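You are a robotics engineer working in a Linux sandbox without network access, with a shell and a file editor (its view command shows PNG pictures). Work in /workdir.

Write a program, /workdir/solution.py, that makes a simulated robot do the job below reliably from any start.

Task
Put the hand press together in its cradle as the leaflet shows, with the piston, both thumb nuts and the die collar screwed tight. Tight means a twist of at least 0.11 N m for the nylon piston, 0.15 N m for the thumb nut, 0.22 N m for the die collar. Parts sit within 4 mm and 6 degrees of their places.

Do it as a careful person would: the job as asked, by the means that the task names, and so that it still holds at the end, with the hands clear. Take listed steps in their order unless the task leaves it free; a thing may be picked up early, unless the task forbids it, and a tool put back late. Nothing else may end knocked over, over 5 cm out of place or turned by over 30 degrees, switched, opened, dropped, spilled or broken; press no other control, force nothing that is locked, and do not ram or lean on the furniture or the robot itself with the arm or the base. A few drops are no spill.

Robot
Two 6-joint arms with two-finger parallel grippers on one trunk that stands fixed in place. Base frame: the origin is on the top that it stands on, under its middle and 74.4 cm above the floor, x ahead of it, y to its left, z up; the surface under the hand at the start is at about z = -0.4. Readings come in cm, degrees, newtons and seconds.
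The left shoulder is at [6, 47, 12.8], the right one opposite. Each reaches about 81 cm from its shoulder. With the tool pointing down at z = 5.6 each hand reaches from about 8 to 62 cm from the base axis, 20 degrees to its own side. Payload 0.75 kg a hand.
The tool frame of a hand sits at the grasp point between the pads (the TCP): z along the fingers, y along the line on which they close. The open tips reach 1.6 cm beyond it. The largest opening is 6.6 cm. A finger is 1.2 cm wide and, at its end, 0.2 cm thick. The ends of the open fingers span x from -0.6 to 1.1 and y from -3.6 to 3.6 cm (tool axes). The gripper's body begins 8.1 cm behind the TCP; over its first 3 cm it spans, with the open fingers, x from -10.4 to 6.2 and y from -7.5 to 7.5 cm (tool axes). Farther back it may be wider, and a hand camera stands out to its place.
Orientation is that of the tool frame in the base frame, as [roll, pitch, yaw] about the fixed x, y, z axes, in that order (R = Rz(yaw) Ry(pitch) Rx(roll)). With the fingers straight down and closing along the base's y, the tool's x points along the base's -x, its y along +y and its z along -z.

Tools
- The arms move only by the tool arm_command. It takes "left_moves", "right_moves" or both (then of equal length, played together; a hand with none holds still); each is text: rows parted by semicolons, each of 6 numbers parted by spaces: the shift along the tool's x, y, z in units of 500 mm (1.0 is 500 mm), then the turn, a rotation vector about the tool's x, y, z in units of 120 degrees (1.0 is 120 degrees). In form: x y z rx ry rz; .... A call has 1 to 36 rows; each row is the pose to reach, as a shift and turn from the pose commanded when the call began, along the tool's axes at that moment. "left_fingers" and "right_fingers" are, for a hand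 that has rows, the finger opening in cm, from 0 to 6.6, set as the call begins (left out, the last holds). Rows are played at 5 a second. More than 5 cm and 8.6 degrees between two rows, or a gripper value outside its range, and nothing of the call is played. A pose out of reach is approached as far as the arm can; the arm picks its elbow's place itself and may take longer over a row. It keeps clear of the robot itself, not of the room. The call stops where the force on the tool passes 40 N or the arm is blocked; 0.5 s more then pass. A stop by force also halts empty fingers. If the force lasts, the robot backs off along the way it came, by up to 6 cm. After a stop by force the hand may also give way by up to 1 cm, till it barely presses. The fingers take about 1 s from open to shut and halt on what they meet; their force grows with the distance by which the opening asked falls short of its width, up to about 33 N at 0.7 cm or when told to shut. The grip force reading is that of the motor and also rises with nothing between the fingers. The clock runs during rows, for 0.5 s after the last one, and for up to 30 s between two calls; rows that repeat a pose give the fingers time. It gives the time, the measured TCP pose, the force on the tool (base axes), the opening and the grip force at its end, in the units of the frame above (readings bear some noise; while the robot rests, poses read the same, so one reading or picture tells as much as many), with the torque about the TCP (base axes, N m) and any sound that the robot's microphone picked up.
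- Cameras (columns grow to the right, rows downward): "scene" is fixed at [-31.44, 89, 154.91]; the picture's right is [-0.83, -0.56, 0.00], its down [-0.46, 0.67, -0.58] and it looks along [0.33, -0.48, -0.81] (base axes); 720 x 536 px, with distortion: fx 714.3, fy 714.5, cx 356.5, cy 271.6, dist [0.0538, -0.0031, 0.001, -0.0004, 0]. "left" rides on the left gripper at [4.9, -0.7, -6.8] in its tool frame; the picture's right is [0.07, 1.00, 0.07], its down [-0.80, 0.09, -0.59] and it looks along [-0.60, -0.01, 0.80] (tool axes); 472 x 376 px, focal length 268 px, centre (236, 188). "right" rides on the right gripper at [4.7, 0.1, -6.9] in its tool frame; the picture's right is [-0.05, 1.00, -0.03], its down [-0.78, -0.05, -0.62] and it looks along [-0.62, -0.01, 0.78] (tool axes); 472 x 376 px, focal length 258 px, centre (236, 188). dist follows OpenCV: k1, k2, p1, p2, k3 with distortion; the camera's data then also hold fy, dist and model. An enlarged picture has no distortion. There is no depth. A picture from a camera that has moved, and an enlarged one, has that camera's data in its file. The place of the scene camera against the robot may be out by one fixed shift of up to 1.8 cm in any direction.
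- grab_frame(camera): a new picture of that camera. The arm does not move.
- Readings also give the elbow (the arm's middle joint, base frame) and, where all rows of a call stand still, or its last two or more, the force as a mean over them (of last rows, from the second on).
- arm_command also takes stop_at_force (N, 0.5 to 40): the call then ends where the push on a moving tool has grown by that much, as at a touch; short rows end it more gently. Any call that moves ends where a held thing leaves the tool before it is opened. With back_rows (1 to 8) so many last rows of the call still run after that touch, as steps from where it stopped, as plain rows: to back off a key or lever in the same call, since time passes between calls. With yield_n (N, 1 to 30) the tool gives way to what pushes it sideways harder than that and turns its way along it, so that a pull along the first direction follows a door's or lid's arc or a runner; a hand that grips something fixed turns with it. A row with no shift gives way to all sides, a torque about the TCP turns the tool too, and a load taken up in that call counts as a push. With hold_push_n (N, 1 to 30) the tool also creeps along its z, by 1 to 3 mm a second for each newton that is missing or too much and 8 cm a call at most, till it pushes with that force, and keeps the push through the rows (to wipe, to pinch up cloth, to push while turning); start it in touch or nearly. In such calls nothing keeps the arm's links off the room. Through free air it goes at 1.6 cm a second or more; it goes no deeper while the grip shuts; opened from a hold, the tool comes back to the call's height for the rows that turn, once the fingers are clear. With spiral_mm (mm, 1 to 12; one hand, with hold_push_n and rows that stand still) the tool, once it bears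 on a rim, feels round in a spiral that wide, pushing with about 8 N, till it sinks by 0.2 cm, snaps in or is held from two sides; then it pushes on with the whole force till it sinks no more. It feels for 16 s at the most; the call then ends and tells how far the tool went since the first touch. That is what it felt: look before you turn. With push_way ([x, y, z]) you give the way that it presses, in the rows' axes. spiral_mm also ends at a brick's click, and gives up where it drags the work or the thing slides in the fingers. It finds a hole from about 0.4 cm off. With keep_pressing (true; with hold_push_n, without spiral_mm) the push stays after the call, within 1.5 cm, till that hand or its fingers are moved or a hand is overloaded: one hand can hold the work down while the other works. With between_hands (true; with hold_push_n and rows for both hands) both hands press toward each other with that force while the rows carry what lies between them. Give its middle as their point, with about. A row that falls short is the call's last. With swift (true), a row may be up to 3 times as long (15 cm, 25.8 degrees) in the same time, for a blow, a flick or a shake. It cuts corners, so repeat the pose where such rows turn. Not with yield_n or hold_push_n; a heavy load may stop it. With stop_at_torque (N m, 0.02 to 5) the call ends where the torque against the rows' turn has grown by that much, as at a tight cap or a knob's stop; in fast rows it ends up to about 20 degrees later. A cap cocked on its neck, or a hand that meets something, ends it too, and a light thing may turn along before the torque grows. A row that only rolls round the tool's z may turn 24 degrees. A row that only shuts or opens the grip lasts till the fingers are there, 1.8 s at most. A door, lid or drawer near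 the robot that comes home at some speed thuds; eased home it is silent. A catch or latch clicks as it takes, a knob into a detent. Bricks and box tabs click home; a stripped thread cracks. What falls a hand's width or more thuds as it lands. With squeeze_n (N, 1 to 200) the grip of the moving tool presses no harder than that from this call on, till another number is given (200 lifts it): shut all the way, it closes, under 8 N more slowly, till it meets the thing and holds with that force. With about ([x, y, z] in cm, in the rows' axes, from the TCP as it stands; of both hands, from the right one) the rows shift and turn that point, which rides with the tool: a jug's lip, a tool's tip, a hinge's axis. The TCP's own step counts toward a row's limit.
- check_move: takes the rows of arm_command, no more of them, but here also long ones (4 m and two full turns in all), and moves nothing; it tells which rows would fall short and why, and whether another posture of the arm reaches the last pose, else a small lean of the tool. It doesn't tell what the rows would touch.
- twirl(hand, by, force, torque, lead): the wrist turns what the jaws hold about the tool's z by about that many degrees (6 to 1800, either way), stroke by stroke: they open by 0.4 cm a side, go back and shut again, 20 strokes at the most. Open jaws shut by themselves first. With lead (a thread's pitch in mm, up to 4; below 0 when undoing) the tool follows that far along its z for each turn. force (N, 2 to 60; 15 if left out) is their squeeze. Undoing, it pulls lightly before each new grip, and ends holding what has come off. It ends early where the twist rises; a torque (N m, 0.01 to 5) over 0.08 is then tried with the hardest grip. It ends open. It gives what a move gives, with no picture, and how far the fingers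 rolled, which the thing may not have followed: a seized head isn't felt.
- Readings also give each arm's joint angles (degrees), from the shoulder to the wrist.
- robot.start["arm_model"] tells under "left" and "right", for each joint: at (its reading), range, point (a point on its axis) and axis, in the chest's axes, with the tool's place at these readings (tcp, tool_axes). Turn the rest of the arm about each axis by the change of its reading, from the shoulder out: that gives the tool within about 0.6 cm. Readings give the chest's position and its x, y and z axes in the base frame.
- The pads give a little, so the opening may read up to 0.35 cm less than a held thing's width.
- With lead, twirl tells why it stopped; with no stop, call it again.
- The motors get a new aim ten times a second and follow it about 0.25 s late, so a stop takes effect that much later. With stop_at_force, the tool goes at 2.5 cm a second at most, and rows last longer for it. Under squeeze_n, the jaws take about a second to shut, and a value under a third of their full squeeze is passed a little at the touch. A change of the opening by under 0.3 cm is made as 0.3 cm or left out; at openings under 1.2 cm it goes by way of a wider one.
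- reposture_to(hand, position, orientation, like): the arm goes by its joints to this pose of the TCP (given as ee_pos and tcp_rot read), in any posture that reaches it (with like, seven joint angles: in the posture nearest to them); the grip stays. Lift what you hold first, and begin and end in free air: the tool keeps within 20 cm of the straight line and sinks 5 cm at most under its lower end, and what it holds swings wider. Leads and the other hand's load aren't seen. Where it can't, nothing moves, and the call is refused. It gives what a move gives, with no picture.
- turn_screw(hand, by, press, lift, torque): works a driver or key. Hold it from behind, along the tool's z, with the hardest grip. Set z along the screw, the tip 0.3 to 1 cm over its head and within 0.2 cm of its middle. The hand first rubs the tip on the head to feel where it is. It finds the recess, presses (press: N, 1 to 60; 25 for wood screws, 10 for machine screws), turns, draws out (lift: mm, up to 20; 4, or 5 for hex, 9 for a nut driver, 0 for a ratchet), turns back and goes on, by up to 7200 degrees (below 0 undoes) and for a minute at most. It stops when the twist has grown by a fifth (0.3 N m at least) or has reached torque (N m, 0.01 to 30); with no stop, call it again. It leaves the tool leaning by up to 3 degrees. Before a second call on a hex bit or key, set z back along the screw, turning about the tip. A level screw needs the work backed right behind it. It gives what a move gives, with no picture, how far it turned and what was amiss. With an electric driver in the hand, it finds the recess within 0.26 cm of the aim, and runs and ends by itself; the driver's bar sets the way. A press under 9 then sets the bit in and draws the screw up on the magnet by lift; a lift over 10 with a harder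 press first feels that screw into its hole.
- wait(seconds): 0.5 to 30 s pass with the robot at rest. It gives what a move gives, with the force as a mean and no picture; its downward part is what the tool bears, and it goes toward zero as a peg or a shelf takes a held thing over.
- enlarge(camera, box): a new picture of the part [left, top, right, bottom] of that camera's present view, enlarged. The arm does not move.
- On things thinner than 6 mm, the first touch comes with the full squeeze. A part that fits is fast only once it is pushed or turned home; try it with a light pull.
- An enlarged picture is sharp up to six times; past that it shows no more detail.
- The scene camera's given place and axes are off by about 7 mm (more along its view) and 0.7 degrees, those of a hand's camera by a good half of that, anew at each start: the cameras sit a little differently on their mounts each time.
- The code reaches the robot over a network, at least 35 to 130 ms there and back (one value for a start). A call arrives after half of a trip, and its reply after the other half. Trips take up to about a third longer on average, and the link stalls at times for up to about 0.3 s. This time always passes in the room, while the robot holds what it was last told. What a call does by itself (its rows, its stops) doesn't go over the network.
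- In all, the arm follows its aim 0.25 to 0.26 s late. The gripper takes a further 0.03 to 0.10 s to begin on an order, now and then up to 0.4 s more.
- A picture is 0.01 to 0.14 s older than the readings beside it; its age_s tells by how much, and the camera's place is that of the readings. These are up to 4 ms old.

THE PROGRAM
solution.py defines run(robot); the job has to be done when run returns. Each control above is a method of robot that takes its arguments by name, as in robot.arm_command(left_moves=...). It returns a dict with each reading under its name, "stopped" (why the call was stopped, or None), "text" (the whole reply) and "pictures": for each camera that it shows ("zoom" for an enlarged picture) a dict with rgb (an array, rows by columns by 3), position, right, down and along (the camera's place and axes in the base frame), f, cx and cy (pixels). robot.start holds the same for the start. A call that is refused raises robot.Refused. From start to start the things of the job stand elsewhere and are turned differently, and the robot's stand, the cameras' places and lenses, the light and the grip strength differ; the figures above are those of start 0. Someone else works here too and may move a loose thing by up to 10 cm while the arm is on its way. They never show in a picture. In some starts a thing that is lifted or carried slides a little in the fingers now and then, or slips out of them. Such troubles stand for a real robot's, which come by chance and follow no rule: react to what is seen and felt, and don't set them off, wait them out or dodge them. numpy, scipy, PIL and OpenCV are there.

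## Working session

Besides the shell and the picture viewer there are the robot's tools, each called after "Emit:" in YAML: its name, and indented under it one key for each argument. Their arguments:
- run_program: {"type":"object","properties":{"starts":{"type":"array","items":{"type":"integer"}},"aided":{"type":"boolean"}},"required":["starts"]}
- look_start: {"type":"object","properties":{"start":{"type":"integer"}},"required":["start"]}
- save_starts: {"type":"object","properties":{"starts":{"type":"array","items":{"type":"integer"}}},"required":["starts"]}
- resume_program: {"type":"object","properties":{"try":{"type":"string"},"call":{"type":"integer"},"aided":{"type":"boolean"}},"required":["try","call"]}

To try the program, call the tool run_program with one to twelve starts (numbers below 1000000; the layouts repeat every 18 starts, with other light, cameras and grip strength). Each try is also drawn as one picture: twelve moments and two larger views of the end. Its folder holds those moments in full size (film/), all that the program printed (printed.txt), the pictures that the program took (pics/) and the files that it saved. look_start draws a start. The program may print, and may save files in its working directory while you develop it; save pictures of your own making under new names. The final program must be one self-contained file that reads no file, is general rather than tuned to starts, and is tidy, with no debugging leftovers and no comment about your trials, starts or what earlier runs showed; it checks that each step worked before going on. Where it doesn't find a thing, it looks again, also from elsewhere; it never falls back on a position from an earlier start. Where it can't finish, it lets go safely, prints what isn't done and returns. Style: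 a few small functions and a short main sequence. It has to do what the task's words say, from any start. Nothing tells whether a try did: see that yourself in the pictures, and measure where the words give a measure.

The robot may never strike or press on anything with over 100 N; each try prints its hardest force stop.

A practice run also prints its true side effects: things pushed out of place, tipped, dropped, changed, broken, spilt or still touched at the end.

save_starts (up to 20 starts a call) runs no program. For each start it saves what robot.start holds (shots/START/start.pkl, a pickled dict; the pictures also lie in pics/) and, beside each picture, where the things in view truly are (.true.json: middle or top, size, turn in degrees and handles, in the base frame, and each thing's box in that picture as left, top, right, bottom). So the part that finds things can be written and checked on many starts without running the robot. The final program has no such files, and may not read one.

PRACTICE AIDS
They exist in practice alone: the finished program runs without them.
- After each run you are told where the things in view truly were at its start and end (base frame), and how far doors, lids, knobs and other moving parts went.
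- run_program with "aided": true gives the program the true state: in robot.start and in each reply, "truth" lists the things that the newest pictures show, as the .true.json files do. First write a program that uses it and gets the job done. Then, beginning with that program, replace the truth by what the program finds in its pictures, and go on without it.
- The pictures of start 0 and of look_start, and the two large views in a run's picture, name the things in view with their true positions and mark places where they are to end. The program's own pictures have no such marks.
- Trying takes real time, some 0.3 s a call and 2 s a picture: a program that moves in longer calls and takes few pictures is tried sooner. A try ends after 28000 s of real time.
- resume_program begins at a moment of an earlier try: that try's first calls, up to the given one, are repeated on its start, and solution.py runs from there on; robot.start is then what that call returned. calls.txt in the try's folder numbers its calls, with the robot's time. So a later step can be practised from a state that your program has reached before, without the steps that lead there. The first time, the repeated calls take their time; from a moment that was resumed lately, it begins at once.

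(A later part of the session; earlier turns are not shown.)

```bash
cd /workdir && cat src/60_* src/65_* src/70_*
```

```text
# ---------------------------------------------------------------- moving about

class Bench:
    """The two arms, the height of the bench top and what stands on it."""

    def __init__(self, robot):
        self.arms = [Arm(robot, "right"), Arm(robot, "left")]
        self.active = None
        self.table = 0.0
        self.fixtures, self.parts, self.press = [], [], []

    def nearest_arms(self, thing):
        return sorted(self.arms, key=lambda arm: norm(thing.middle - arm.pivots[0]))

    def distances(self, points, ignored=None):
        """How far each point is from the nearest thing, up to 6 cm. Tall things get a wider berth."""
        least = np.full(len(points), 6.0)
        for thing in self.fixtures + self.parts:
            inner = thing.inner(points)
            near = (abs(inner - thing.shape.middle) < thing.shape.half + 6).all(1)
            if thing is not ignored and near.any():
                berth = 1.5 if thing.shape.half[2] > 10 else 0
                least[near] = np.minimum(least[near], thing.shape.distance(inner[near]) * thing.size - berth)
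        return least

    def room(self, arm, *poses):
        """The least clearance of the hand and its load at these tool poses."""
        body = hand_points(WIDE)
        if arm.load:
            body = np.vstack([hand_points(arm.opening), apply(arm.held, arm.load.shape.points[::4] * arm.load.size)])
        points = np.vstack([apply(T, body) for T in poses])
        return min(self.distances(points, arm.load).min(), points[:, 2].min() - self.table)


def hand_points(opening):
    return np.vstack([PALM] + [apply(T, FINGER.points[::2]) for T in finger_poses(np.eye(4), opening)])


def withdraw(bench, arm):
    """Straight up, till the hand and its load are clear."""
    for _ in range(3):
        poses = [raised(arm.tool, height) for height in range(13)]
        if bench.room(arm, poses[0]) > 1.5:
            return
        room = [min(bench.room(arm, T), 2) if arm.solve(T, spare=3) is not None else -9 for T in poses]
        arm.move(poses[np.argmax(np.round(room, 1))], pace=0.8)


def lifted(arm, T, height, aside):
    """The pose at this height or above, drawn toward the middle of the arm's range till it is in reach."""
    inward = unit(np.r_[(28, 25 * arm.sign) - T[:2, 3], 0])
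    poses = (moved(T, UP * max(0, height - T[2, 3]) + pull * inward) for pull in range(aside, 25, 2))
    return next((U for U in poses if arm.solve(U, spare=4) is not None), None)


def crossing(bench, arm, target):
    """The two ends of the lowest clear way from above the tool to above the target."""
    need, ways = min(2.5, bench.room(arm, arm.tool, target) - 0.3), []
    for aside, height in itertools.product((0, 6, 12), (0, 9, 13, 17, 21, 25, 30)):
        A, B = (lifted(arm, T, height, aside) for T in (arm.tool, target))
        if A is not None and B is not None:
            across = arm.route(*(arm.solve(T, spare=0) + arm.errors[:6] for T in (A, B)))
            ways.append((bench.room(arm, *line(arm.tool, A, 2), *across, *line(B, target, 2)), A, B))
            if ways[-1][0] >= need:
                return A, B
    room, A, B = max(ways, key=lambda way: way[0], default=(-9, None, None))
    if room < need - 1:
        raise Trouble(f"the {arm.side} arm has no clear way")
    return A, B


def park(bench, arm):
    go(bench, arm, pose((24, 44 * arm.sign, 26), DOWN))
    bench.active = None


def go(bench, arm, target):
    """Through free air to a tool pose, once the other arm is out of the way. An empty hand opens wide."""
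    if bench.active not in (None, arm):
        park(bench, bench.active)
    bench.active = arm
    withdraw(bench, arm)
    A, B = crossing(bench, arm, target)
    if gap(arm.tool, A) > 0.5:
        arm.move(A)
    joints = arm.solve(B, spare=0)
    if abs(joints - arm.joints)[:5].max() < 3 and arm.opening > WIDE - 0.3:
        arm.roll(-arm.sign * joints[5] - arm.wrist)
    else:
        arm.travel(joints, None if arm.load else WIDE)
    if gap(arm.tool, target) > 1:
        arm.move(target)


# ---------------------------------------------------------------- looking

# Tool poses over an arm's own side of the bench: x, y and z, then yaw, roll and pitch.
LOOKOUTS = [(24, 45, 25, 30, 0, 12), (33, 45, 19, 60, 12, 0), (42, 46, 24, -20, -12, 5), (40, 42, 20, 45, 0, -12),
            (27, 40, 18, -60, 0, -12), (22, 36, 27, 0, 15, 15), (38, 32, 18, -10, -15, -10), (30, 28, 26, -75, 0, 10),
            (19, 24, 20, 10, -15, 0), (33, 16, 24, 50, 12, 8), (27, 10, 18, -80, 15, -10), (18, 8, 24, -10, 0, 12),
            (26, 0, 19, 30, -12, 0), (33, 6, 20, -35, 10, -15), (30, 20, 22, 100, 0, 0)]
WHOLE_BENCH = (0, -72), (74, 72)
SMALL_PARTS = ("barrel", "piston", "collar", "nut", "nut", "die")
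SEEN = 0.33


def scan(bench, near=None):
    """Wide views of the whole bench, or the few that best show one place."""
    stands = [(arm, pose((x, arm.sign * y, z), rz(arm.sign * yaw) @ rx(arm.sign * roll) @ ry(pitch) @ DOWN))
              for arm in bench.arms for x, y, z, yaw, roll, pitch in LOOKOUTS]
    stands = [(arm, T) for arm, T in stands if arm.solve(T, spare=3) is not None and bench.room(arm, T) > 2]
    if near is not None:
        order = np.argsort([norm(apply(T, (-8, 0, T[2, 3])) - near) for _, T in stands])
        stands = [stands[k] for k in sorted(order[:7])]
    views = []
    for arm, T in stands:
        go(bench, arm, T)
        views.append(arm.wide_view())
    return views


def survey(bench):
    """Calibrates the arms and finds everything on the bench."""
    for arm in bench.arms[::-1]:
        park(bench, arm)
    views = scan(bench)
    table = bench.table = calibrate(bench.arms, views)
    chart = Map(views, *WHOLE_BENCH, 0.45)
    parts = [search("cradle", None, [table], chart, [])]
    size = parts[0].size
    for name in ("dark bar", "pale bar"):
        parts.append(search(name, size, [table, table + 2], chart, parts))
    dark, pale = parts[1].pose, parts[2].pose
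    along = dark[:3, 0] + pale[:3, 0] * np.sign(dark[:3, 0] @ pale[:3, 0])
    fixtures = [Thing("robot", pose(UP * table), 1),
                Thing("rack", pose(np.r_[(dark + pale)[:2, 3] / 2, table], rz(heading(along))), 1)]
    for name in ("leaflet", "board"):
        fixtures.append(search(name, size if name == "board" else 1, [table], chart, parts + fixtures[1:]))
    chart = Map(views, fixtures[-1].middle[:2] - 27, fixtures[-1].middle[:2] + 27, 0.15)
    for name in SMALL_PARTS:
        parts.append(search(name, size, [table, table + 0.8], chart, parts))
    bench.fixtures, bench.parts, bench.press = fixtures, parts, parts[:1]


def viewpoints(bench, arm, thing):
    """Up to three tool poses from which the hand's camera sees the thing from different sides."""
    top = thing.outer(thing.shape.corners)[:, 2].max()
    over = np.r_[thing.middle[:2], max(top + 4, thing.middle[2] + 0.75 * thing.radius)]
    for turns in ((-120, -90, -150, -60, -35), (0, 15, -15), (120, 90, 150, 60, 35)):
        poses = (pose(over + UP * rise, rz(arm.bearing(over) + np.copysign(1, arm.wrist) * turn) @ DOWN) @ pose((back, 0, 0))
                 for back in (0, 4, 8, 12) for rise in (0, 3, 6) for turn in turns)
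        yield from itertools.islice((T for T in poses if arm.solve(T) is not None and bench.room(arm, T) > 2), 1)


def inspect(bench, arm, *things):
    """Measures those of the things that show from close by, and tells whether the first one did."""
    views = []
    for T in list(viewpoints(bench, arm, things[0])):
        go(bench, arm, T)
        views.append([arm.view_of(thing) for thing in things])
    found = [measured(bench, thing, [row[k] for row in views], thing.name in SMALL_PARTS and thing.middle[2] < 5)
             for k, thing in enumerate(things)]
    for thing, seen in zip(things, found):
        if seen.match > SEEN:
            update(bench, thing, seen.pose)
    return found[0].match > SEEN


def measured(bench, thing, views, any_way_up=False):
    """The thing fitted to close views. A loose part may lie in another way than it seemed to."""
    others = [other for other in bench.parts
              if other is not thing and norm(other.middle - thing.middle) < other.radius + thing.radius + 3]
    lean = 1 if thing in bench.press else 8
    slack, reaches = [0.5, 0.5, 0.3, lean, lean, lean, 0.001], [0.8, 0.5, 0.3, 0.2, 0.15, 0.15]
    best = fit(thing, views, slack, reaches, others)
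    if any_way_up and (best.match < 0.6 or tilt(best.pose) > 5 and thing.name != "piston"):
        floor = thing.outer(thing.shape.corners)[:, 2].min()
        guesses = [fit(guess.at(moved(guess.pose, thing.middle * (1, 1, 0))), views, slack, reaches[:3], others)
                   for guess in guesses_for(thing.name, thing.size, [floor])]
        for guess in sorted(guesses, key=lambda guess: -guess.match)[:3]:
            other = fit(guess, views, slack, reaches, others)
            best = other if other.match > max(best.match + 0.03, SEEN + 0.15) else best
    return best


def update(bench, thing, T):
    """Takes note of a thing's pose. What has been put together moves as one."""
    if thing not in bench.press:
        thing.pose = T
        return
    change = pose((T - thing.pose)[:3, 3]) if thing.name in ROUND else T @ inv(thing.pose)
    for part in bench.press:
        part.pose = change @ part.pose


def seek(bench, thing, everywhere):
    """Searches for a thing around the place where it was last seen, or over the whole bench."""
    known = bench.fixtures[:1]
    if thing in bench.press:
        thing, floors = bench.press[0], [bench.table]
    else:
        known += [other for other in bench.parts if other is not thing and other.name in SMALL_PARTS]
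        floors = bench.table + np.array([0, 0.8, 2, 2.74 * thing.size])
    views = scan(bench, None if everywhere else thing.middle)
    reach = 16 + thing.radius
    corners = WHOLE_BENCH if everywhere else (thing.middle[:2] - reach, thing.middle[:2] + reach)
    chart = Map(views, *corners, 0.15 if thing.name in SMALL_PARTS else 0.45)
    update(bench, thing, search(thing.name, thing.size, floors, chart, known).pose)


def find(bench, arm, thing, *nearby):
    """Measures a thing. If it has gone it is searched for, and the caller has to plan anew."""
    if not inspect(bench, arm, thing, *nearby):
        thing.misses += 1
        seek(bench, thing, everywhere=thing.misses % 2 == 0)
        raise Trouble(f"the {thing.name} was not where it was expected")
    thing.misses = 0


# ---------------------------------------------------------------- choosing grips and places

# The width between the fingers, the place of the grip on the part, and how far beyond the TCP it lies.
GRIPS = {"pale bar": (2.2, (8.7, 0, 0.62), 1.1), "dark bar": (2.2, (8.7, 0, 0.62), 1.1),
         "piston": (2.18, (0, 0, 5), 0.6), "barrel": (2.9, (0, 0, 4.8), 0.3), "nut": (2.14, (0, 0, 0.95), 1.1),
         "die": (2.84, (0, 0, 0.7), 1.2), "collar": (3.84, (0, 0, 0.85), 1.0)}
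PAD_X = 0.33
HOVER = 2.5


def width(part):
    return GRIPS[part.name][0] * part.size


def grips(part, leans=(0,), shifts=(0,)):
    """Tool poses in the part's frame. Some of them have the fingers level, however the part lies."""
    _, place, depth = GRIPS[part.name]
    spins = (0, 180) if place[0] else heading(part.pose[2]) + np.arange(0, 360, 30)
    return [pose(turn=rz(spin)) @ pose((place + UP * shift) * part.size, ry(lean) @ rx(180)) @ pose((-PAD_X, 0, -depth))
            for lean in leans for spin in spins for shift in shifts]


def ranked(options, cost):
    """The options that can be done, the easiest first."""
    costs = [cost(option) for option in options]
    return [options[k] for k in np.argsort(costs) if costs[k] < np.inf]


def cramp(tool, room):
    """A cost for the clearances of the hand's points; infinite where it would hit something or lie too flat."""
    room = room - (np.arange(len(room)) < len(PALM))
    if room.min() < -0.15 or tool[2, 2] > -0.35:
        return np.inf
    return (np.minimum(room - 0.8, 0) ** 2).sum() + 2 * (1 + tool[2, 2]) + (180 - tilt(tool)) / 30


def strain(bench, arm, part, tool, rise=HOVER + 2):
    """How awkward it is to come down to a tool pose with the fingers round the part."""
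    joints = arm.solve(tool) if tool[2, 2] < 0 else None
    if joints is None or arm.solve(raised(tool, rise), spare=5) is None:
        return np.inf
    points = apply(tool, hand_points(width(part) + 1))
    room = np.minimum.reduce([bench.distances(points + UP * h, part) for h in (0, 2)] + [points[:, 2] - bench.table])
    return cramp(tool, room) + abs(joints[3]) / 100 + abs(joints[5]) / 300


def seat_strain(bench, arm, step, seat, grip, spare=0):
    return strain(bench, arm, step.part, raised(seat @ grip, step.rest), step.entry - step.rest + HOVER + spare)


def can_mount(bench, arm, step, grip, spare=0):
    return any(seat_strain(bench, arm, step, seat, grip, spare) < np.inf for seat in step.seats())


def mounting_grip(bench, arm, step, T):
    """The easiest grip with which the arm takes the part from the pose T to its seat, if there is one."""
    options = ranked(grips(step.part.at(T)), lambda grip: strain(bench, arm, step.part, T @ grip))
    return next((grip for grip in options if can_mount(bench, arm, step, grip) and arm.allows(T @ grip)), None)


def resting_poses(bench, part, grip):
    """How this grip can leave the part on the bench: upright, nearly so or on its side. Pairs of cost and pose."""
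    poses = [resting(part.name, part.size, rot(unit(grip[:3, 1] * (1, 1, 0)) * angle), bench.table).pose
             for angle in (0, -14, 14, -90, 90)]
    hand = hand_points(width(part))
    options = [(tilt(T) / 2 + cramp(T @ grip, apply(T @ grip, hand)[:, 2] - bench.table), T) for T in poses]
    return ranked(options, lambda option: option[0])


def staging_grips(bench, arm, part, T):
    """The grips with which the arm can take the part from the pose T and set it down again, the best first."""
    def cost(grip):
        taking = strain(bench, arm, part, T @ grip) if abs((T @ grip)[2, 1]) < 0.3 else np.inf
        rests = resting_poses(bench, part, grip) if taking < np.inf else []
        return taking + rests[0][0] if rests else np.inf

    leans = [0] + [side * lean for lean in (20, 35, 45, 55, 65, 90, 125, 135, 145) for side in (1, -1)]
    shifts = (0, -1.2, -2.4) if part.name == "piston" else (0,)
    return ranked(grips(part.at(T), leans if part.name in SMALL_PARTS else [0], shifts), cost)


def free_place(bench, arm, taker, part, grip, suits):
    """A pose for the part on the bare bench that the arm reaches with this grip and that suits the next taker."""
    spots = np.mgrid[12:48:3, -42:43:3, 0:1].reshape(3, -1).T
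    room = bench.distances(spots + UP * bench.table, part)
    for _, rest in resting_poses(bench, part, grip):
        stretch = sum(np.maximum(abs(norm(spots - a.pivots[0], axis=1) - 33) - 10, 0) ** 2
                      for a in (arm, taker if tilt(rest) < 45 else arm))
        order = np.argsort(norm(spots - part.middle, axis=1) / 20 + stretch / 40 - room)
        for spot, yaw in itertools.product(spots[order[room[order] > 3]][:40], (0, 30, -30, 60, -60, 90, -90, 130, -130)):
            T = pose(spot, rz(arm.bearing(spot) + yaw + 90 - heading((rest @ grip)[:3, 1]))) @ rest
            if (bench.distances(apply(T, part.shape.points[::4] * part.size), part).min() > 2.5
                    and strain(bench, arm, part, T @ grip, rise=8) < np.inf and arm.allows(T @ grip) and suits(T)):
                return T
    return None
```

```bash
cd /workdir && cat dev/trace.py dev/p.sh dev/calls.py dev/see.py dev/data.py dev/fake.py dev/fakeall.sh; ls runs | tail -20; ls runs/038_start144; du -sh runs; df -h /workdir | tail -1
```

```text
# ---- development tracing (appended to the build; not part of the final program)
import pickle as _pk, time as _time, os as _os, types as _types, traceback as _tb
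np.set_printoptions(precision=2,suppress=True,linewidth=220)
_S=_types.SimpleNamespace(n=0,t=0,k=0,bench=None,truth=[],t0=_time.time(),robot=None)
def _v6(T): return np.r_[T[:3,3],rotvec(T)]
def _say(*a): print('%4d %5.0f'%(_S.n,_S.t),*a,flush=True)
class _Proxy:
    def __init__(s,r,start=None): s._r=r; s.start=start or r.start; s.Refused=r.Refused
    def __getattr__(s,name):
        def call(**k):
            r=getattr(s._r,name)(**k); _S.n+=1; _S.t=r.get('t',_S.t)
            if r.get('truth'): _S.truth=r['truth']
            x=[l for l in r['text'].split('\n') if any(w in l.lower() for w in('sound','heard','short','reach','thud','crack','click'))]
            if name=='arm_command':
                side='left' if 'left_moves' in k else 'right'; rows=k[side+'_moves'].split(';')
                _dump('call',n=_S.n,t=_S.t,side=side,rows=len(rows),last=np.array(rows[-1].split(),float)*[50,50,50,120,120,120],opts={a:b for a,b in k.items() if 'moves' not in a},
                      where=[f.name for f in _tb.extract_stack()[:-2] if f.name not in('_','<lambda>')][-4:],reply={a:b for a,b in r.items() if a.startswith(side) or a=='stopped'})
            if x and name not in('enlarge','check_move'): _say('      TEXT',' | '.join(x)[:200])
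            return r
        return call
_WORD={'pale bar':'pale','dark bar':'dark','barrel':'barrel','die':'steel','piston':'piston','nut':'nut','collar':'collar','cradle':'cradle'}
def _true(th):
    ts=[t for t in _S.truth if _WORD.get(th.name,'?') in t['name']]
    if not ts: return ''
    t=min(ts,key=lambda t:norm(th.middle-t['centre'])); return 'true d%s tilt %s yaw %s'%(np.round(th.middle-t['centre'],1),t['tilt'],t['yaw'])
def _pack(v):
    return dict(side=v.arm.side,jpg=cv2.imencode('.jpg',v.rgb,[cv2.IMWRITE_JPEG_QUALITY,96,cv2.IMWRITE_JPEG_SAMPLING_FACTOR,cv2.IMWRITE_JPEG_SAMPLING_FACTOR_444])[1],**{k:getattr(v,k) for k in('joints','opening','read','lens')})
def _state():
    b=_S.bench; f=lambda L:[(t.name,t.pose.copy(),t.size,t.match) for t in L]
    return dict(n=_S.n,t=_S.t,errors=[a.errors for a in b.arms],table=b.table,fixtures=f(b.fixtures),parts=f(b.parts),press=[b.parts.index(p) for p in b.press],
                active=b.active and b.arms.index(b.active),loads=[(a.load and b.parts.index(a.load),a.held) for a in b.arms],truth=_S.truth)
_LOG=[0,0]
def _dump(kind,**d):
    blob=_pk.dumps(dict(kind=kind,**d)); _LOG[1]+=len(blob)
    if _LOG[1]>30e6: _LOG[:]=_LOG[0]+1,len(blob)
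    open('log%d.pkl'%_LOG[0],'ab').write(blob)
def _wrap(name):
    def deco(f):
        old=globals()[name]; globals()[name]=lambda *a,**k:f(old,*a,**k)
    return deco
_view_of=Arm.view_of
def _vo(arm,th): _S.view=_view_of(arm,th); return _S.view
Arm.view_of=_vo
@_wrap('scan')
def _(old,b,*a):
    _S.bench=b; v=old(b,*a); _dump('scan',views=[_pack(x) for x in v],state=_state()); _say('scan',len(v)); return v
@_wrap('survey')
def _(old,b):
    _S.bench=b
    if _RESUME:
        st=_RESUME; _S.n=st['n']; b.table=st['table']; b.fixtures,b.parts=([Thing(*a) for a in st[k]] for k in('fixtures','parts')); b.press=[b.parts[k] for k in st['press']]
        b.active=None if st['active'] is None else b.arms[st['active']]
        for a,e,(l,h) in zip(b.arms,st['errors'],st['loads']): a.errors=e; a.take(_S.now); a.load=None if l is None else b.parts[l]; a.held=h
        return
    old(b); _say('survey table %.2f size %.3f real %.0f'%(b.table,b.parts[0].size,_time.time()-_S.t0),' | '.join('%s %.2f (%.0f,%.0f) t%.0f'%(t.name[:4],t.match,*t.middle[:2],tilt(t.pose)) for t in b.parts+b.fixtures[2:]))
@_wrap('measured')
def _(old,b,th,views,*a):
    st=_state(); r=old(b,th,views,*a); _dump('measured',views=[_pack(x) for x in views],state=st,index=b.parts.index(th),result=(r.pose,r.match))
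    _say('   see',b.active.side[0],th.name,len(views),'m%.2f'%r.match,'at',r.middle,'moved',r.middle-th.middle,'tilt %.1f'%tilt(r.pose),_true(r)); return r
@_wrap('check_load')
def _(old,*a):
    arm=a[-1]; st=_state(); h=arm.held; r=old(*a); _dump('load',views=[_pack(_S.view)],state=st,index=_S.bench.parts.index(arm.load),result=(arm.load.pose,arm.load.match))
    _say('   hand',arm.load.name,'m%.2f'%arm.load.match,'open %.2f'%(arm.opening-width(arm.load)),'shift',apply(arm.held,arm.load.shape.middle)-apply(h,arm.load.shape.middle),'turn',np.round(rotvec(arm.held@inv(h)),1),_true(arm.load)); return r
@_wrap('home_in')
def _(old,arm,T,tip,*a):
    n=_S.n; r=old(arm,T,tip,*a); _say('   home',_S.n-n-2,apply(arm.tool,tip)-apply(T,tip),np.round(rotvec(arm.tool@inv(T)),1),'elbow %.0f'%arm.joints[2]); return r
@_wrap('sink')
def _(old,arm,d,*a,**k):
    T=arm.tool; r=old(arm,d,*a,**k); _say('   sink %.2f'%d,arm.tool[:3,3]-T[:3,3],'push %.0f'%arm.push); return r
@_wrap('pick')
def _(old,b,arm,part,G):
    _say(' pick',arm.side,part.name,'lean %.0f'%(180-tilt(G)),'strain %.1f'%strain(b,arm,part,part.pose@G)); return old(b,arm,part,G)
@_wrap('set_down')
def _(old,b,arm,*a):
    p=arm.load; old(b,arm,*a); _say(' set down',p.name,p.middle)
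@_wrap('lower')
def _(old,b,arm,step,*a):
    r=old(b,arm,step,*a); _say(' lower',step.part.name,r,'height %.2f'%step.height()); return r
@_wrap('tighten')
def _(old,arm,need):
    tw=[]; roll=arm.roll
    def r(*a,**k): roll(*a,**k); tw.append(arm.twist)
    arm.roll=r
    try: res=old(arm,need)
    finally: del arm.roll
    _say(' tighten',res,np.array(tw)); return res
@_wrap('finish')
def _(old,b,step):
    r=old(b,step); T=inv(step.seats()[0])@step.part.pose; _say(' finish',step.part.name,r,T[:3,3],'tilt %.1f yaw %.1f'%(tilt(T),wrapped(heading(T[:3,0]),180))); return r
for _n in('screw','press_home'):
    @_wrap(_n)
    def _(old,b,arm,step):
        T=inv(step.seats()[0])@step.part.pose; _say(' begun',step.part.name,T[:3,3],'tilt %.1f yaw %.1f'%(tilt(T),wrapped(heading(T[:3,0]),180))); return old(b,arm,step)
@_wrap('empty_hands')
def _(old,b):
    _dump('state',state=_state()); _say('attempt'); _S.tries+=1
    if _S.tries>_TRIES: raise SystemError('dev abort')
    return old(b)
@_wrap('seek')
def _(old,b,th,**k):
    old(b,th,**k); _say(' seek',th.name,th.middle,'tilt %.0f'%tilt(th.pose))
@_wrap('install')
def _(old,b,step,*a):
    if step.part in b.press: return
    if _S.k>=_STEPS: raise Trouble('dev stop')
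    _S.tries=0; _S.k+=1; _say('=====',step.part.name,'real %.0f'%(_time.time()-_S.t0)); return old(b,step,*a)
def _events(folder):
    import glob
    for f in sorted(glob.glob(folder+'/log*.pkl')):
        with open(f,'rb') as h:
            while h.peek(1): yield _pk.load(h)
_run=run; _RESUME=None; _STEPS=99; _TRIES=6; _S.tries=0; _FROM=None
def run(robot):
    global _RESUME
    start=None
    if _FROM:
        ev=[e for e in _events('/workdir/runs/'+_FROM[0]) if e['kind'] in('start','state','measured')]; start=ev[0]['start']; _RESUME=[e['state'] for e in ev[1:] if e['state']['n']==_FROM[1]][0]
        _S.now=robot.wait(seconds=.5); _RESUME['n']+=1
    p=_Proxy(robot,start); _dump('start',start=p.start)
    try: _run(p)
    except SystemError: _say('DEV ABORT')
    except Exception: _tb.print_exc()
    import resource; _say('end real %.0f cpu %.0f rss %.0f'%(_time.time()-_S.t0,_time.process_time(),resource.getrusage(0).ru_maxrss/1e3))
#!/bin/bash
# p.sh run from to   (compact printed log by call number)
f=$(ls /workdir/runs/$1*/trace.txt 2>/dev/null || ls /workdir/runs/$1*/printed.txt)
awk -v a=${2:-0} -v b=${3:-99999} '{if($1+0>0)n=$1+0; if(n>=a&&n<=b)print}' $f | sed 's/ true d/ d/; s/  */ /g; s/\[ /[/g; s/ \]/]/g; s/-0\. /0 /g; s/\b0\././g; s/; the commanded pose.*//' | cut -c1-${W:-150}
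from data import *
L=Log(sys.argv[1]); a,z=map(int,sys.argv[2:4]); b=L.bench([e for e in L.ev if e['kind']=='state'][0]); A={x.side:x for x in b.arms}
for e in L.ev:
    if e['kind']=='call' and a<=e['n']<=z:
        arm=A[e['side']]; r=e['reply']; arm.take(r); s=e['side']
        print(e['n'],'/'.join(e['where'][-2:]),e['rows'],'cmd',np.round(e['last'][[0,1,2,5]],2),*e['opts'].values(),'at',arm.tool[:3,3],'w%.0f'%arm.wrist,'lean%.1f'%(180-tilt(arm.tool)),'o%.2f'%arm.opening,'g%.0f'%r[s+'_grasp_force'],'F',np.round(r[s+'_ft_force']).astype(int),'tw%.2f'%arm.twist,(r['stopped'] or '')[:50])
from data import *
# see.py run n name [run n name ...]
ims=[]; a=sys.argv[1:]
for run,n,name in zip(a[::3],a[1::3],a[2::3]):
    e,b,views,th=Log(run).get(int(n),name); r=th.at(e['result'][0])
    ims+=[crop(v,[r],400,1.25) for v in views]
sheet(ims,'/tmp/a.png',3)
import sys,glob,pickle,types,os,time
sys.path.insert(0,'/workdir/dev')
from sol import *
from show import sheet
np.set_printoptions(precision=2,suppress=True,linewidth=220)
NAMES={'pale press bar':'pale bar','dark press bar':'dark bar','brass barrel':'barrel','steel die':'die','nylon piston':'piston','thumb nut':'nut','die collar':'collar','press cradle':'cradle'}
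def truth(n):
    import json
    out=[]
    for k in (n%18,n%18+18):
      for c in ('scene','right','left'):
        for t in json.load(open(f'/workdir/shots/{k}/pics/000_{c}.true.json'))['things']:
            if not any(o['name']==t['name'] and norm(np.subtract(o['centre'],t['centre']))<.5 for o in out): out.append(t)
    for t in out: t['kind']=NAMES.get(t['name'])
    return out
def survey(n,cal=True):
    st,log=pickle.load(open(glob.glob(f'/workdir/runs/00[78]_start{n}/log.pkl')[0],'rb'))
    rb=types.SimpleNamespace(start=st); arms={s:Arm(rb,s) for s in('right','left')}; views=[]; z=None
    if cal:
        x,z=pickle.load(open(f'/workdir/dev/cal/{n}.pkl','rb'))
        for s in arms: arms[s].errors=x[s]
    for k,p in enumerate(log):
        if n<117 and k==0: continue
        a=arms[p['side']]; a.joints=p['q']; a.opening=p['opening']; views.append(View(a,p,p['rgb']))
    return arms,views,z
def true_things(n,dz=0):
    out=[]; tr=truth(n); s=[t['size'][0]/31.2 for t in tr if t['kind']=='cradle'][0]
    for t in tr:
        if t['kind']: out.append((t,s))
    return out
def draw(view,things,k=1,col=(0,255,255),im=None,occl=True):
    if im is None: im=cv2.resize(view.rgb,None,fx=k,fy=k,interpolation=cv2.INTER_CUBIC)
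    for th in things:
        P=th.edges(view,[o for o in things if o is not th] if occl else [])[0]
        for u in view.project(P): cv2.circle(im,tuple(int(a) for a in ((u+.5)*k-.5)*16),16,col,-1,cv2.LINE_AA,4)
    return im
def crop(view,things,size=240,pad=1.3):
    th=things[0]; u=view.project(th.outer(th.shape.corners)); c=(u.min(0)+u.max(0))/2; h=(u.max(0)-u.min(0)).max()/2*pad; k=size/2/h
    M=np.array([[k,0,size/2-k*c[0]],[0,k,size/2-k*c[1]]]); im=cv2.warpAffine(view.rgb,M,(size,size),flags=cv2.INTER_CUBIC)
    for t in things:
        for p in view.project(t.edges(view,[o for o in things if o is not t])[0]): cv2.circle(im,tuple(int(a) for a in (M@np.r_[p,1])*16),14,(0,255,255),-1,cv2.LINE_AA,4)
    return im
def load_views(run,n):
    st=pickle.load(open(f'/workdir/dev/cal/start{n}.pkl','rb')); x,z=pickle.load(open(f'/workdir/dev/cal/{n}.pkl','rb'))
    arms={s:Arm(types.SimpleNamespace(start=st),s) for s in x}
    for s in x: arms[s].errors=x[s]
    out=[]
    for d in pickle.load(open(f'/workdir/runs/{run}_start{n}/views.pkl','rb')):
        v=View.__new__(View); v.__dict__.update(d); v.arm=arms[d['side']]; v.locate(); out.append(v)
    return arms,out,z,{a[0]:Thing(*a) for a in pickle.load(open(f'/workdir/dev/cal/things{n}.pkl','rb'))}
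def v6(T): return np.r_[T[:3,3],rotvec(T)]
def events(run):
    for f in sorted(glob.glob(f'/workdir/runs/{run}*/log*.pkl')):
        with open(f,'rb') as h:
            while h.peek(1): yield pickle.load(h)
class Log:
    def __init__(s,run):
        s.ev=list(events(run)); s.start=s.ev[0]['start']; s.run=run
    def bench(s,e):
        b=Bench(types.SimpleNamespace(start=s.start)); st=e['state']; b.table=st['table']; b.fixtures,b.parts=([Thing(*a) for a in st[k]] for k in('fixtures','parts')); b.press=[b.parts[k] for k in st['press']]
        b.active=None if st['active'] is None else b.arms[st['active']]
        for a,x,(l,h) in zip(b.arms,st['errors'],st['loads']): a.errors=x; a.load=None if l is None else b.parts[l]; a.held=h
        return b
    def views(s,e,b):
        out=[]
        for d in e['views']:
            v=View.__new__(View); v.__dict__.update(d); v.rgb=cv2.imdecode(d['jpg'],1); v.arm=[a for a in b.arms if a.side==d['side']][0]; v.locate(); out.append(v)
        return out
    def get(s,n,name=None):
        ev=[e for e in s.ev if e['kind'] in(('measured','load') if name else('scan',)) and (not name or e['state']['parts'][e['index']][0]==name) and e['state']['n']<=n]
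        return s.open(ev[-1])
    def open(s,e):
        b=s.bench(e); return e,b,s.views(e,b),b.parts[e['index']] if 'index' in e else None
"""kinematic fake: tests the planner only"""
import sys,pickle,time,types; sys.path.insert(0,'/workdir/dev')
import sol; from sol import *
np.set_printoptions(precision=1,suppress=True,linewidth=200)
class Refused(Exception): pass
class Fake:
    Refused=Refused
    def __init__(s):
        s.start=pickle.load(open('/workdir/dev/cal/start108.pkl','rb')); s.t=0; s.calls=0
        s.k={a:Arm(s,a) for a in('left','right')}; s.open={'left':6.6,'right':6.6}
    def reply(s):
        r=dict(stopped=None,t=s.t)
        for a,k in s.k.items():
            T=k.chain(k.joints)[0]; q=np.zeros(7); q[JOINTS]=k.joints
            r.update({a+'_ee_pos':T[:3,3],a+'_tcp_rot':Rotation.from_matrix(T[:3,:3]).as_euler('xyz',degrees=True),a+'_joint angles':q,a+'_opening':s.open[a],a+'_ft_force':[0,0,0],a+'_torque':np.zeros(3)})
        return r
    def check_move(s,**o):
        a='left' if 'left_moves' in o else 'right'; k=s.k[a]; v=np.array(o[a+'_moves'].split(),float); s.checks+=1
        P=apply(k.chain(k.joints)[0]@pose(v[:3]*50,rot(v[3:]*120)),hand_points(s.open[a]))
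        return dict(text='no clear posture' if norm(P-k.pivots[0]*(1,1,0),axis=1).min()<12.2 else '')
    checks=0
    def arm_command(s,**o):
        a='left' if 'left_moves' in o else 'right'; k=s.k[a]; T0=k.chain(k.joints)[0]; prev=np.eye(4); rows=o[a+'_moves'].split(';'); s.calls+=1
        assert len(rows)<=36,len(rows)
        if a+'_fingers' in o: s.open[a]=o[a+'_fingers'] or s.width
        for row in rows:
            v=np.array(row.split(),float); S=pose(v[:3]*50,rot(v[3:]*120)); D=inv(prev)@S; prev=S; w=rotvec(D)
            assert norm(D[:3,3])<5 and norm(w)<(24 if norm(w[:2])<.01 else 8.6),(D[:3,3],w)
            target=T0@S; q=k.joints.copy()
            for _ in range(30):
                T,axes,piv=k.chain(q); miss=np.r_[target[:3,3]-T[:3,3],.3*rotvec(target@inv(T))]
                if norm(miss)<.002: break
                J=np.r_[np.radians(np.cross(axes,T[:3,3]-piv)).T,.3*axes.T]; st=np.linalg.solve(J.T@J+1e-4*np.eye(6),J.T@miss); q=np.clip(q+st*min(1,10/abs(st).max()),*k.limits.T)
            if norm(miss)>.1: print('      SHORT',a,target[:3,3],miss,q)
            k.joints=q; s.t+=.2
        s.t+=.6
        return s.reply()
def world(n):
    th=[Thing(*a) for a in pickle.load(open(f'/workdir/dev/cal/things{n}.pkl','rb'))]; x,z=pickle.load(open(f'/workdir/dev/cal/{n}.pkl','rb'))
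    if n==116: th[-2].pose=moved(resting('die',th[0].size,rz(0)@ry(36),z).pose,[44.8,-14.1,0])
    return th,x,z
def play(n,change=None,verbose=False):
    th,x,z=world(n); rb=Fake(); log=[]
    if change: change(th,z)
    def survey(b):
        for a in b.arms: a.errors=x[a.side]; a.take(rb.reply()); park(b,a)
        b.table=z; b.parts=[t for t in th if t.name not in('board','leaflet')]; b.press=b.parts[:1]
        dark,pale=b.parts[1].pose,b.parts[2].pose; along=dark[:3,0]+pale[:3,0]*np.sign(dark[:3,0]@pale[:3,0])
        b.fixtures=[Thing("robot",pose(UP*z),1),Thing("rack",pose(np.r_[(dark+pale)[:2,3]/2,z],rz(heading(along))),1)]+[t for t in th if t.name in('board','leaflet')]
    def measured(b,t,views,*a):
        if len(views)<2 and sys._getframe(1).f_code.co_name!='pick': log.append(f'({len(views)} views of {t.name})')
        if t.name=='die' and t.middle[2]>9: t.pose=raised(t.pose,-.1)
        return Thing(t.name,t.pose,t.size,1. if views else 0)
    def pick_(b,arm,part,G):
        rb.width=width(part); log.append('%s:%s'%(arm.side[0].upper(),part.name[:4])+('/%.0f'%(180-tilt(G)) if tilt(G)<179 else '')+(' s%.1f'%c if (c:=strain(b,arm,part,part.pose@G))>3 else '')); O['pick'](b,arm,part,G)
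    def set_down_(b,arm,*a):
        p=arm.load; O['set_down'](b,arm,*a); log.append('>(%.0f,%.0f)'%tuple(p.middle[:2])+('t%.0f'%tilt(p.pose) if tilt(p.pose)>5 else ''))
    def crossing_(b,arm,target):
        A,B=O['crossing'](b,arm,target); r=b.room(arm,*line(arm.tool,A,1),*arm.route(*(arm.solve(T,0)+arm.errors[:6] for T in(A,B))),*line(B,target,1))
        if r<.9: log.append('[room %.1f %s->%s]'%(r,arm.tool[:3,3],target[:3,3]))
        return A,B
    sol.survey=survey; sol.measured=measured; sol.check_load=lambda arm:0; sol.tighten=lambda a,n:True; Arm.view_of=lambda a,t:None; sol.pick=pick_; sol.set_down=set_down_; sol.crossing=crossing_
    sol.print=lambda *a:log.append('\n    !! '+' '.join(map(str,a))) if 'together' not in a[0] else log.append('OK')
    t=time.time(); sol.run(rb); print(f'L{n%18} t{rb.t:.0f} c{rb.calls}+{rb.checks} cpu{time.time()-t:.0f}',' '.join(log),flush=True)
O={k:getattr(sol,k) for k in('pick','set_down','crossing')}
if __name__=='__main__':
    for n in map(int,sys.argv[1:]): play(108+n)
cd /workdir; python3 build.py; cd dev; export OMP_NUM_THREADS=1; (python3 fake.py 0 1 2 3 4 5 6 7 8 2>&1| uniq > /tmp/a.txt &  python3 fake.py 9 10 11 12 13 14 15 16 17 2>&1| uniq > /tmp/b.txt; wait); cat /tmp/a.txt /tmp/b.txt | cut -c1-600
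027_start108
028_start108
029_start108
030_start108
031_start126
031_start130
031_start136
032_start0
032_start1
033_start16
034_start130
035_start130
036_start130
037_start130
038_start144
038_start145
038_start146
038_start152
038_start154
038_start160
calls.txt
film
film.png
log0.pkl
log1.pkl
pics
printed.txt
solution.py
2.4G	runs
/dev/vda        252G  3.9G   78G   5% /
```

```bash
cd /workdir && W=170 dev/p.sh 038_start160 | grep -v '^[0-9]* [0-9]* see' | head -120
```

```text
 160 161 scan 30
 160 161 survey table -.51 size .983 real 291 crad .74 (29,7) t0 | dark .80 (38,44) t0 | pale .73 (28,48) t1 | barr .81 (36,-19) t0 | pist .78 (20,-30) t96 | coll .65 (17
 160 161 ===== pale bar real 291
 160 161 attempt
 176 199 see l cradle 3 m0.71 at [28.49 6.86 3.97] moved [-.02 .04 .01] tilt .4 d[.2 .3 -.1] tilt 0 yaw -97.0
 191 209 see l pale bar 3 m0.65 at [28.36 48.34 2.49] moved [.03 -.02 -.11] tilt .9 d[.1 .2 -.3] tilt 0 yaw -122.0
 192 209 pick left pale bar lean 0 strain .8
 200 217 see l pale bar 1 m0.61 at [28.35 48.32 2.59] moved [-.01 -.02 .1] tilt .2 d[. .2 -.2] tilt 0 yaw -122.0
 204 222 sink .77 [.1 . -.76] push 4
 210 225 hand pale bar m0.57 open .17 shift [.05 .05 -.13] turn [.4 -.5 .1] d[. .3 -.2] tilt 1 yaw -122.0
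 216 232 hand pale bar m0.75 open .17 shift [.03 -.05 .01] turn [.2 .3 .1] d[.2 .2 -.1] tilt 1 yaw 83.0
 218 236 home 0 [.02 .04 -.23] [-.1 -.2 .2] elbow 100
 222 236 hand pale bar m0.84 open .17 shift [.02 .03 .02] turn [. . -.] d[.3 .2 -.1] tilt 1 yaw 83.0
 227 243 sink 1.80 [.05 .04 -1.92] push 2
 231 243 hand pale bar m0.85 open .17 shift [. -.02 .01] turn [.1 0 .1] d[.3 .2 -.2] tilt 1 yaw 83.0
 242 256 sink 3.16 [.03 -.08 -3.08] push 7
 246 256 hand pale bar m0.83 open .16 shift [-.01 -.05 .02] turn [0 -.1 .2] d[.2 .2 -.1] tilt 1 yaw 83.0
 246 256 lower pale bar True height -.04
 276 271 see l pale bar 3 m0.79 at [28.48 6.93 4.69] moved [-.02 .05 -.12] tilt 1.1 d[.2 .2 -.2] tilt 0 yaw 83.0
 276 271 see l cradle 3 m0.71 at [28.51 6.84 3.92] moved [.02 -.02 -.04] tilt .4 d[.2 .2 -.2] tilt 0 yaw -97.0
 276 271 finish pale bar True [.06 .04 -.06] tilt 1.1 yaw -.0
 276 271 ===== piston real 407
 276 271 attempt
 287 292 see r piston 3 m0.60 at [20.14 -29.93 1.58] moved [-.02 -.03 -.01] tilt 96.1 d[.2 .2 -.1] tilt 96 yaw 72.0
 291 292 pick right piston lean 65 strain 3.0
 296 304 see r piston 1 m0.83 at [20.2 -29.93 1.58] moved [.06 . .] tilt 97.0 d[.3 .2 -.1] tilt 96 yaw 72.0
 306 316 sink .63 [.03 .33 -.48] push -3
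 309 318 hand piston m0.68 open -.17 shift [-.01 -.03 -.04] turn [-.1 1.2 .5] d[.3 .2 -.2] tilt 96 yaw 62.0
 317 332 hand piston m0.59 open -.19 shift [.01 .05 .03] turn [0 -.3 -.2] d[.2 .1 -.1] tilt 1 yaw -63.0
 322 339 sink 1.42 [-.07 .08 -.98] push 1
 324 342 set down piston [11.79 -2.94 2.73]
 324 342 attempt
 344 367 see l pale bar 3 m0.80 at [28.48 6.96 4.73] moved [0 .03 .04] tilt .9 d[.2 .3 -.2] tilt 0 yaw 83.0
 355 386 see l piston 3 m0.49 at [11.81 -2.94 2.87] moved [.02 .01 .14] tilt .5 d[.2 .2 -.] tilt 0 yaw -63.0
 356 386 pick left piston lean 0 strain .2
 361 393 see l piston 1 m0.73 at [11.79 -2.92 2.88] moved [-.02 .01 .02] tilt .4 d[.2 .2 -.] tilt 0 yaw -63.0
 370 404 sink .54 [0 .05 -.26] push -2
 374 408 hand piston m0.62 open -.18 shift [-.02 .03 .06] turn [. .2 -.] d[.2 .2 -.1] tilt 1 yaw -63.0
 377 412 hand piston m0.61 open -.18 shift [.02 .02 -.01] turn [0 . .] d[.2 .2 -.2] tilt 1 yaw -81.0
 384 436 home 5 [-.07 -.02 -.05] [.1 .1 .2] elbow 80
 385 436 hand piston m0.62 open -.18 shift [-.01 .02 .01] turn [. -.1 .] d[.2 .2 -.2] tilt 0 yaw -81.0
 391 443 sink 1.37 [.13 .07 -1.11] push 0
 392 443 hand piston m0.62 open -.18 shift [.03 -.03 -.02] turn [.2 1. -.] d[.2 .2 -.2] tilt 0 yaw -80.0
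 392 443 lower piston True height .48
 412 456 see l piston 3 m0.45 at [28.51 6.98 8.5] moved [.05 .02 .18] tilt .4 d[.2 .2 -.1] tilt 0 yaw -80.0
 412 456 see l pale bar 3 m0.82 at [28.48 6.99 4.76] moved [. .03 .03] tilt 1.0 d[.2 .2 -.1] tilt 0 yaw 83.0
 412 456 begun piston [.02 .03 .52] tilt .4 yaw 37.6
 465 567 tighten True [-.04 -.01 .01 .21 .23]
 485 577 see l piston 3 m0.44 at [28.42 6.78 8.] moved [-.09 -.2 .01] tilt .3 d[.2 .2 -.2] tilt 0 yaw 6.0
 485 577 see l pale bar 3 m0.78 at [28.39 6.79 4.71] moved [-.09 -.2 -.05] tilt 1.2 d[.2 .2 -.2] tilt 0 yaw 83.0
 485 577 finish piston True [.02 .04 .06] tilt .3 yaw 43.7
 485 577 ===== barrel real 757
 485 577 attempt
 494 596 see r barrel 3 m0.72 at [36.42 -19.28 3.33] moved [-.02 -.03 .04] tilt .1 d[.2 .2 -.1] tilt 0 yaw -157.0
 498 596 pick right barrel lean 0 strain .1
 503 604 see r barrel 1 m0.86 at [36.41 -19.28 3.37] moved [-.01 -.01 .03] tilt .2 d[.2 .2 -.] tilt 0 yaw -157.0
 511 613 sink .81 [.21 .19 -.84] push 3
 515 618 hand barrel m0.87 open -.01 shift [0 -.03 -.03] turn [.1 -1.2 -.] d[.2 .2 -.1] tilt 1 yaw -157.0
 522 625 hand barrel m0.73 open -.03 shift [-.02 .02 .08] turn [-.2 -.4 1.1] d[.2 .1 -.1] tilt 1 yaw -108.0
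 527 633 sink 1.36 [-.05 .16 -.89] push 3
 528 634 set down barrel [15. .07 2.54]
 528 634 attempt
 548 659 see l barrel 3 m0.72 at [14.97 .07 2.61] moved [-.03 . .07] tilt .3 d[.2 .2 -.1] tilt 0 yaw -107.0
 552 659 pick left barrel lean 0 strain .0
 559 672 see l barrel 1 m0.83 at [15. .11 2.7] moved [.03 .04 .09] tilt .5 d[.2 .2 -.] tilt 0 yaw -107.0
 563 677 sink .74 [-.03 -.06 -.73] push 3
 567 681 hand barrel m0.80 open -.02 shift [.04 .03 -.05] turn [. -1.6 -.5] d[.2 .2 -.] tilt 1 yaw -107.0
 572 683 hand barrel m0.85 open -.02 shift [0 .02 -.06] turn [0 -.1 -.1] d[.2 .2 .] tilt 1 yaw -104.0
 579 694 sink 2.30 [.07 0 -1.8] push -1
 580 695 set down barrel [15.11 5.8 2.54]
 580 695 attempt
 598 708 see l pale bar 3 m0.86 at [28.39 6.76 4.78] moved [. -.03 .07] tilt 1.3 d[.2 .2 -.1] tilt 0 yaw 83.0
 608 721 see l barrel 3 m0.67 at [15.07 5.79 2.58] moved [-.04 -.01 .03] tilt .3 d[.2 .2 -.1] tilt 0 yaw -102.0
 609 721 pick left barrel lean 0 strain .1
 616 731 see l barrel 1 m0.85 at [15.09 5.84 2.7] moved [.02 .05 .12] tilt .5 d[.2 .2 -.] tilt 0 yaw -102.0
 626 742 sink .65 [.03 -.14 -.74] push -1
 630 747 hand barrel m0.82 open -.07 shift [.05 .03 -.15] turn [.2 -.7 .2] d[.2 .2 .] tilt 1 yaw -102.0
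 634 752 hand barrel m0.82 open -.07 shift [.03 -.02 .03] turn [. . .1] d[.2 .2 -.] tilt 0 yaw -98.0
 638 764 home 2 [.04 . -.07] [.1 . -.] elbow 72
 639 764 hand barrel m0.83 open -.07 shift [-.01 .04 -.03] turn [0 -.1 .1] d[.2 .3 -.] tilt 1 yaw -98.0
 644 770 sink 2.00 [.02 .03 -2.09] push 1
 645 770 hand barrel m0.83 open -.08 shift [-.02 . .01] turn [-.2 1. .5] d[.3 .3 -.] tilt 2 yaw -98.0
 654 781 sink 3.61 [.16 -.04 -3.33] push 1
 655 781 hand barrel m0.85 open -.09 shift [.03 -.01 .01] turn [.7 -.7 1.3] d[.2 .3 -.1] tilt 1 yaw -99.0
 655 781 lower barrel True height .12
 656 781 hand barrel m0.85 open -.09 shift [.01 . -.01] turn [.1 . .1] d[.2 .3 -.1] tilt 1 yaw -99.0
 658 782 hand barrel m0.85 open -.09 shift [. 0 -.01] turn [.1 .1 .] d[.2 .3 -.1] tilt 1 yaw -98.0
 678 795 see l barrel 3 m0.71 at [28.45 6.77 9.15] moved [.2 -.03 .04] tilt .2 d[.1 .2 -.1] tilt 0 yaw -98.0
 678 795 see l pale bar 3 m0.83 at [28.38 6.77 4.74] moved [-.01 .01 -.03] tilt 1.3 d[.2 .2 -.2] tilt 0 yaw 83.0
 678 795 finish barrel True [.01 .2 .07] tilt .2 yaw -.6
 678 795 ===== dark bar real 1006
 678 795 attempt
 685 802 see l barrel 3 m0.68 at [28.45 6.77 9.16] moved [. 0 .01] tilt .2 d[.2 .2 -.1] tilt 0 yaw -98.0
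 700 812 see l dark bar 3 m0.64 at [37.57 44.06 2.] moved [.03 -.02 -.01] tilt .4 d[.1 .2 -.2] tilt 0 yaw -124.0
 701 812 pick left dark bar lean 0 strain .4
 712 822 see l dark bar 1 m0.84 at [37.49 44.02 2.03] moved [-.08 -.04 .04] tilt .2 d[0 .1 -.2] tilt 0 yaw -124.0
 721 833 sink .78 [.64 -.23 -.85] push 3
dark bar: the fingers did not get round the dark bar
 721 833 attempt
 729 844 see l barrel 3 m0.70 at [28.43 6.79 9.15] moved [-.02 .02 -.] tilt .2 d[.1 .2 -.1] tilt 0 yaw -98.0
 744 854 see l dark bar 3 m0.71 at [37.69 44. 1.93] moved [.12 -.06 -.06] tilt .4 d[.1 .2 -.3] tilt 0 yaw -123.0
 745 854 pick left dark bar lean 0 strain .7
 753 862 see l dark bar 1 m0.84 at [37.62 43.97 2.04] moved [-.07 -.03 .11] tilt .2 d[. .2 -.2] tilt 0 yaw -123.0
 757 867 sink .76 [.03 .09 -.78] push 3
 764 871 hand dark bar m0.89 open .17 shift [.1 .02 -.11] turn [.2 -.2 .2] d[.1 .2 -.1] tilt 2 yaw -123.0
 771 881 hand dark bar m0.78 open .17 shift [.01 -.02 .03] turn [. .1 .1] d[.2 .2 -.1] tilt 1 yaw 82.0
 776 897 home 3 [.01 -.06 .12] [-.1 . -.] elbow 94
 780 897 hand dark bar m0.79 open .17 shift [. -.03 .04] turn [-.1 .2 .1] d[.2 .3 -.1] tilt 0 yaw 82.0
 783 900 sink .84 [.04 -.04 -.93] push 6
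 787 900 hand dark bar m0.68 open .17 shift [.01 -.03 -.52] turn [.2 -3.6 .4] d[.2 .3 -.1] tilt 4 yaw 82.0
 787 900 lower dark bar True height 5.95
 793 909 hand dark bar m0.30 open .24 shift [.06 .07 .11] turn [-.2 -.4 -.7] d[.3 .3 -1.] tilt 9 yaw 83.0
 799 912 hand dark bar m0.26 open .24 shift [.02 .12 -.05] turn [-.2 -.2 -.8] d[.3 .3 -.6] tilt 6 yaw 83.0
 805 914 hand dark bar m0.83 open .24 shift [-.11 -.04 -.11] turn [-.2 .1 .3] d[.3 .3 -.] tilt 3 yaw 82.0
 827 928 see l dark bar 3 m0.73 at [28.4 6.84 12.72] moved [-.04 .05 .09] tilt .9 d[.2 .2 -.1] tilt 1 yaw 82.0
 827 928 see l barrel 3 m0.00 at [28.43 6.79 9.15] moved [. . .] tilt .2 d[.2 .2 -.1] tilt 0 yaw -98.0
 827 928 begun dark bar [.04 .05 5.69] tilt .9 yaw -.2
 830 934 home 0 [.01 . -.13] [-.1 . -.] elbow 75
 845 955 sink 6.49 [-.14 .26 -5.75] push -1
 864 966 see l dark bar 3 m0.71 at [28.43 6.77 7.05] moved [.03 -.07 .02] tilt .4 d[.2 .3 -.1] tilt 0 yaw 83.0
```

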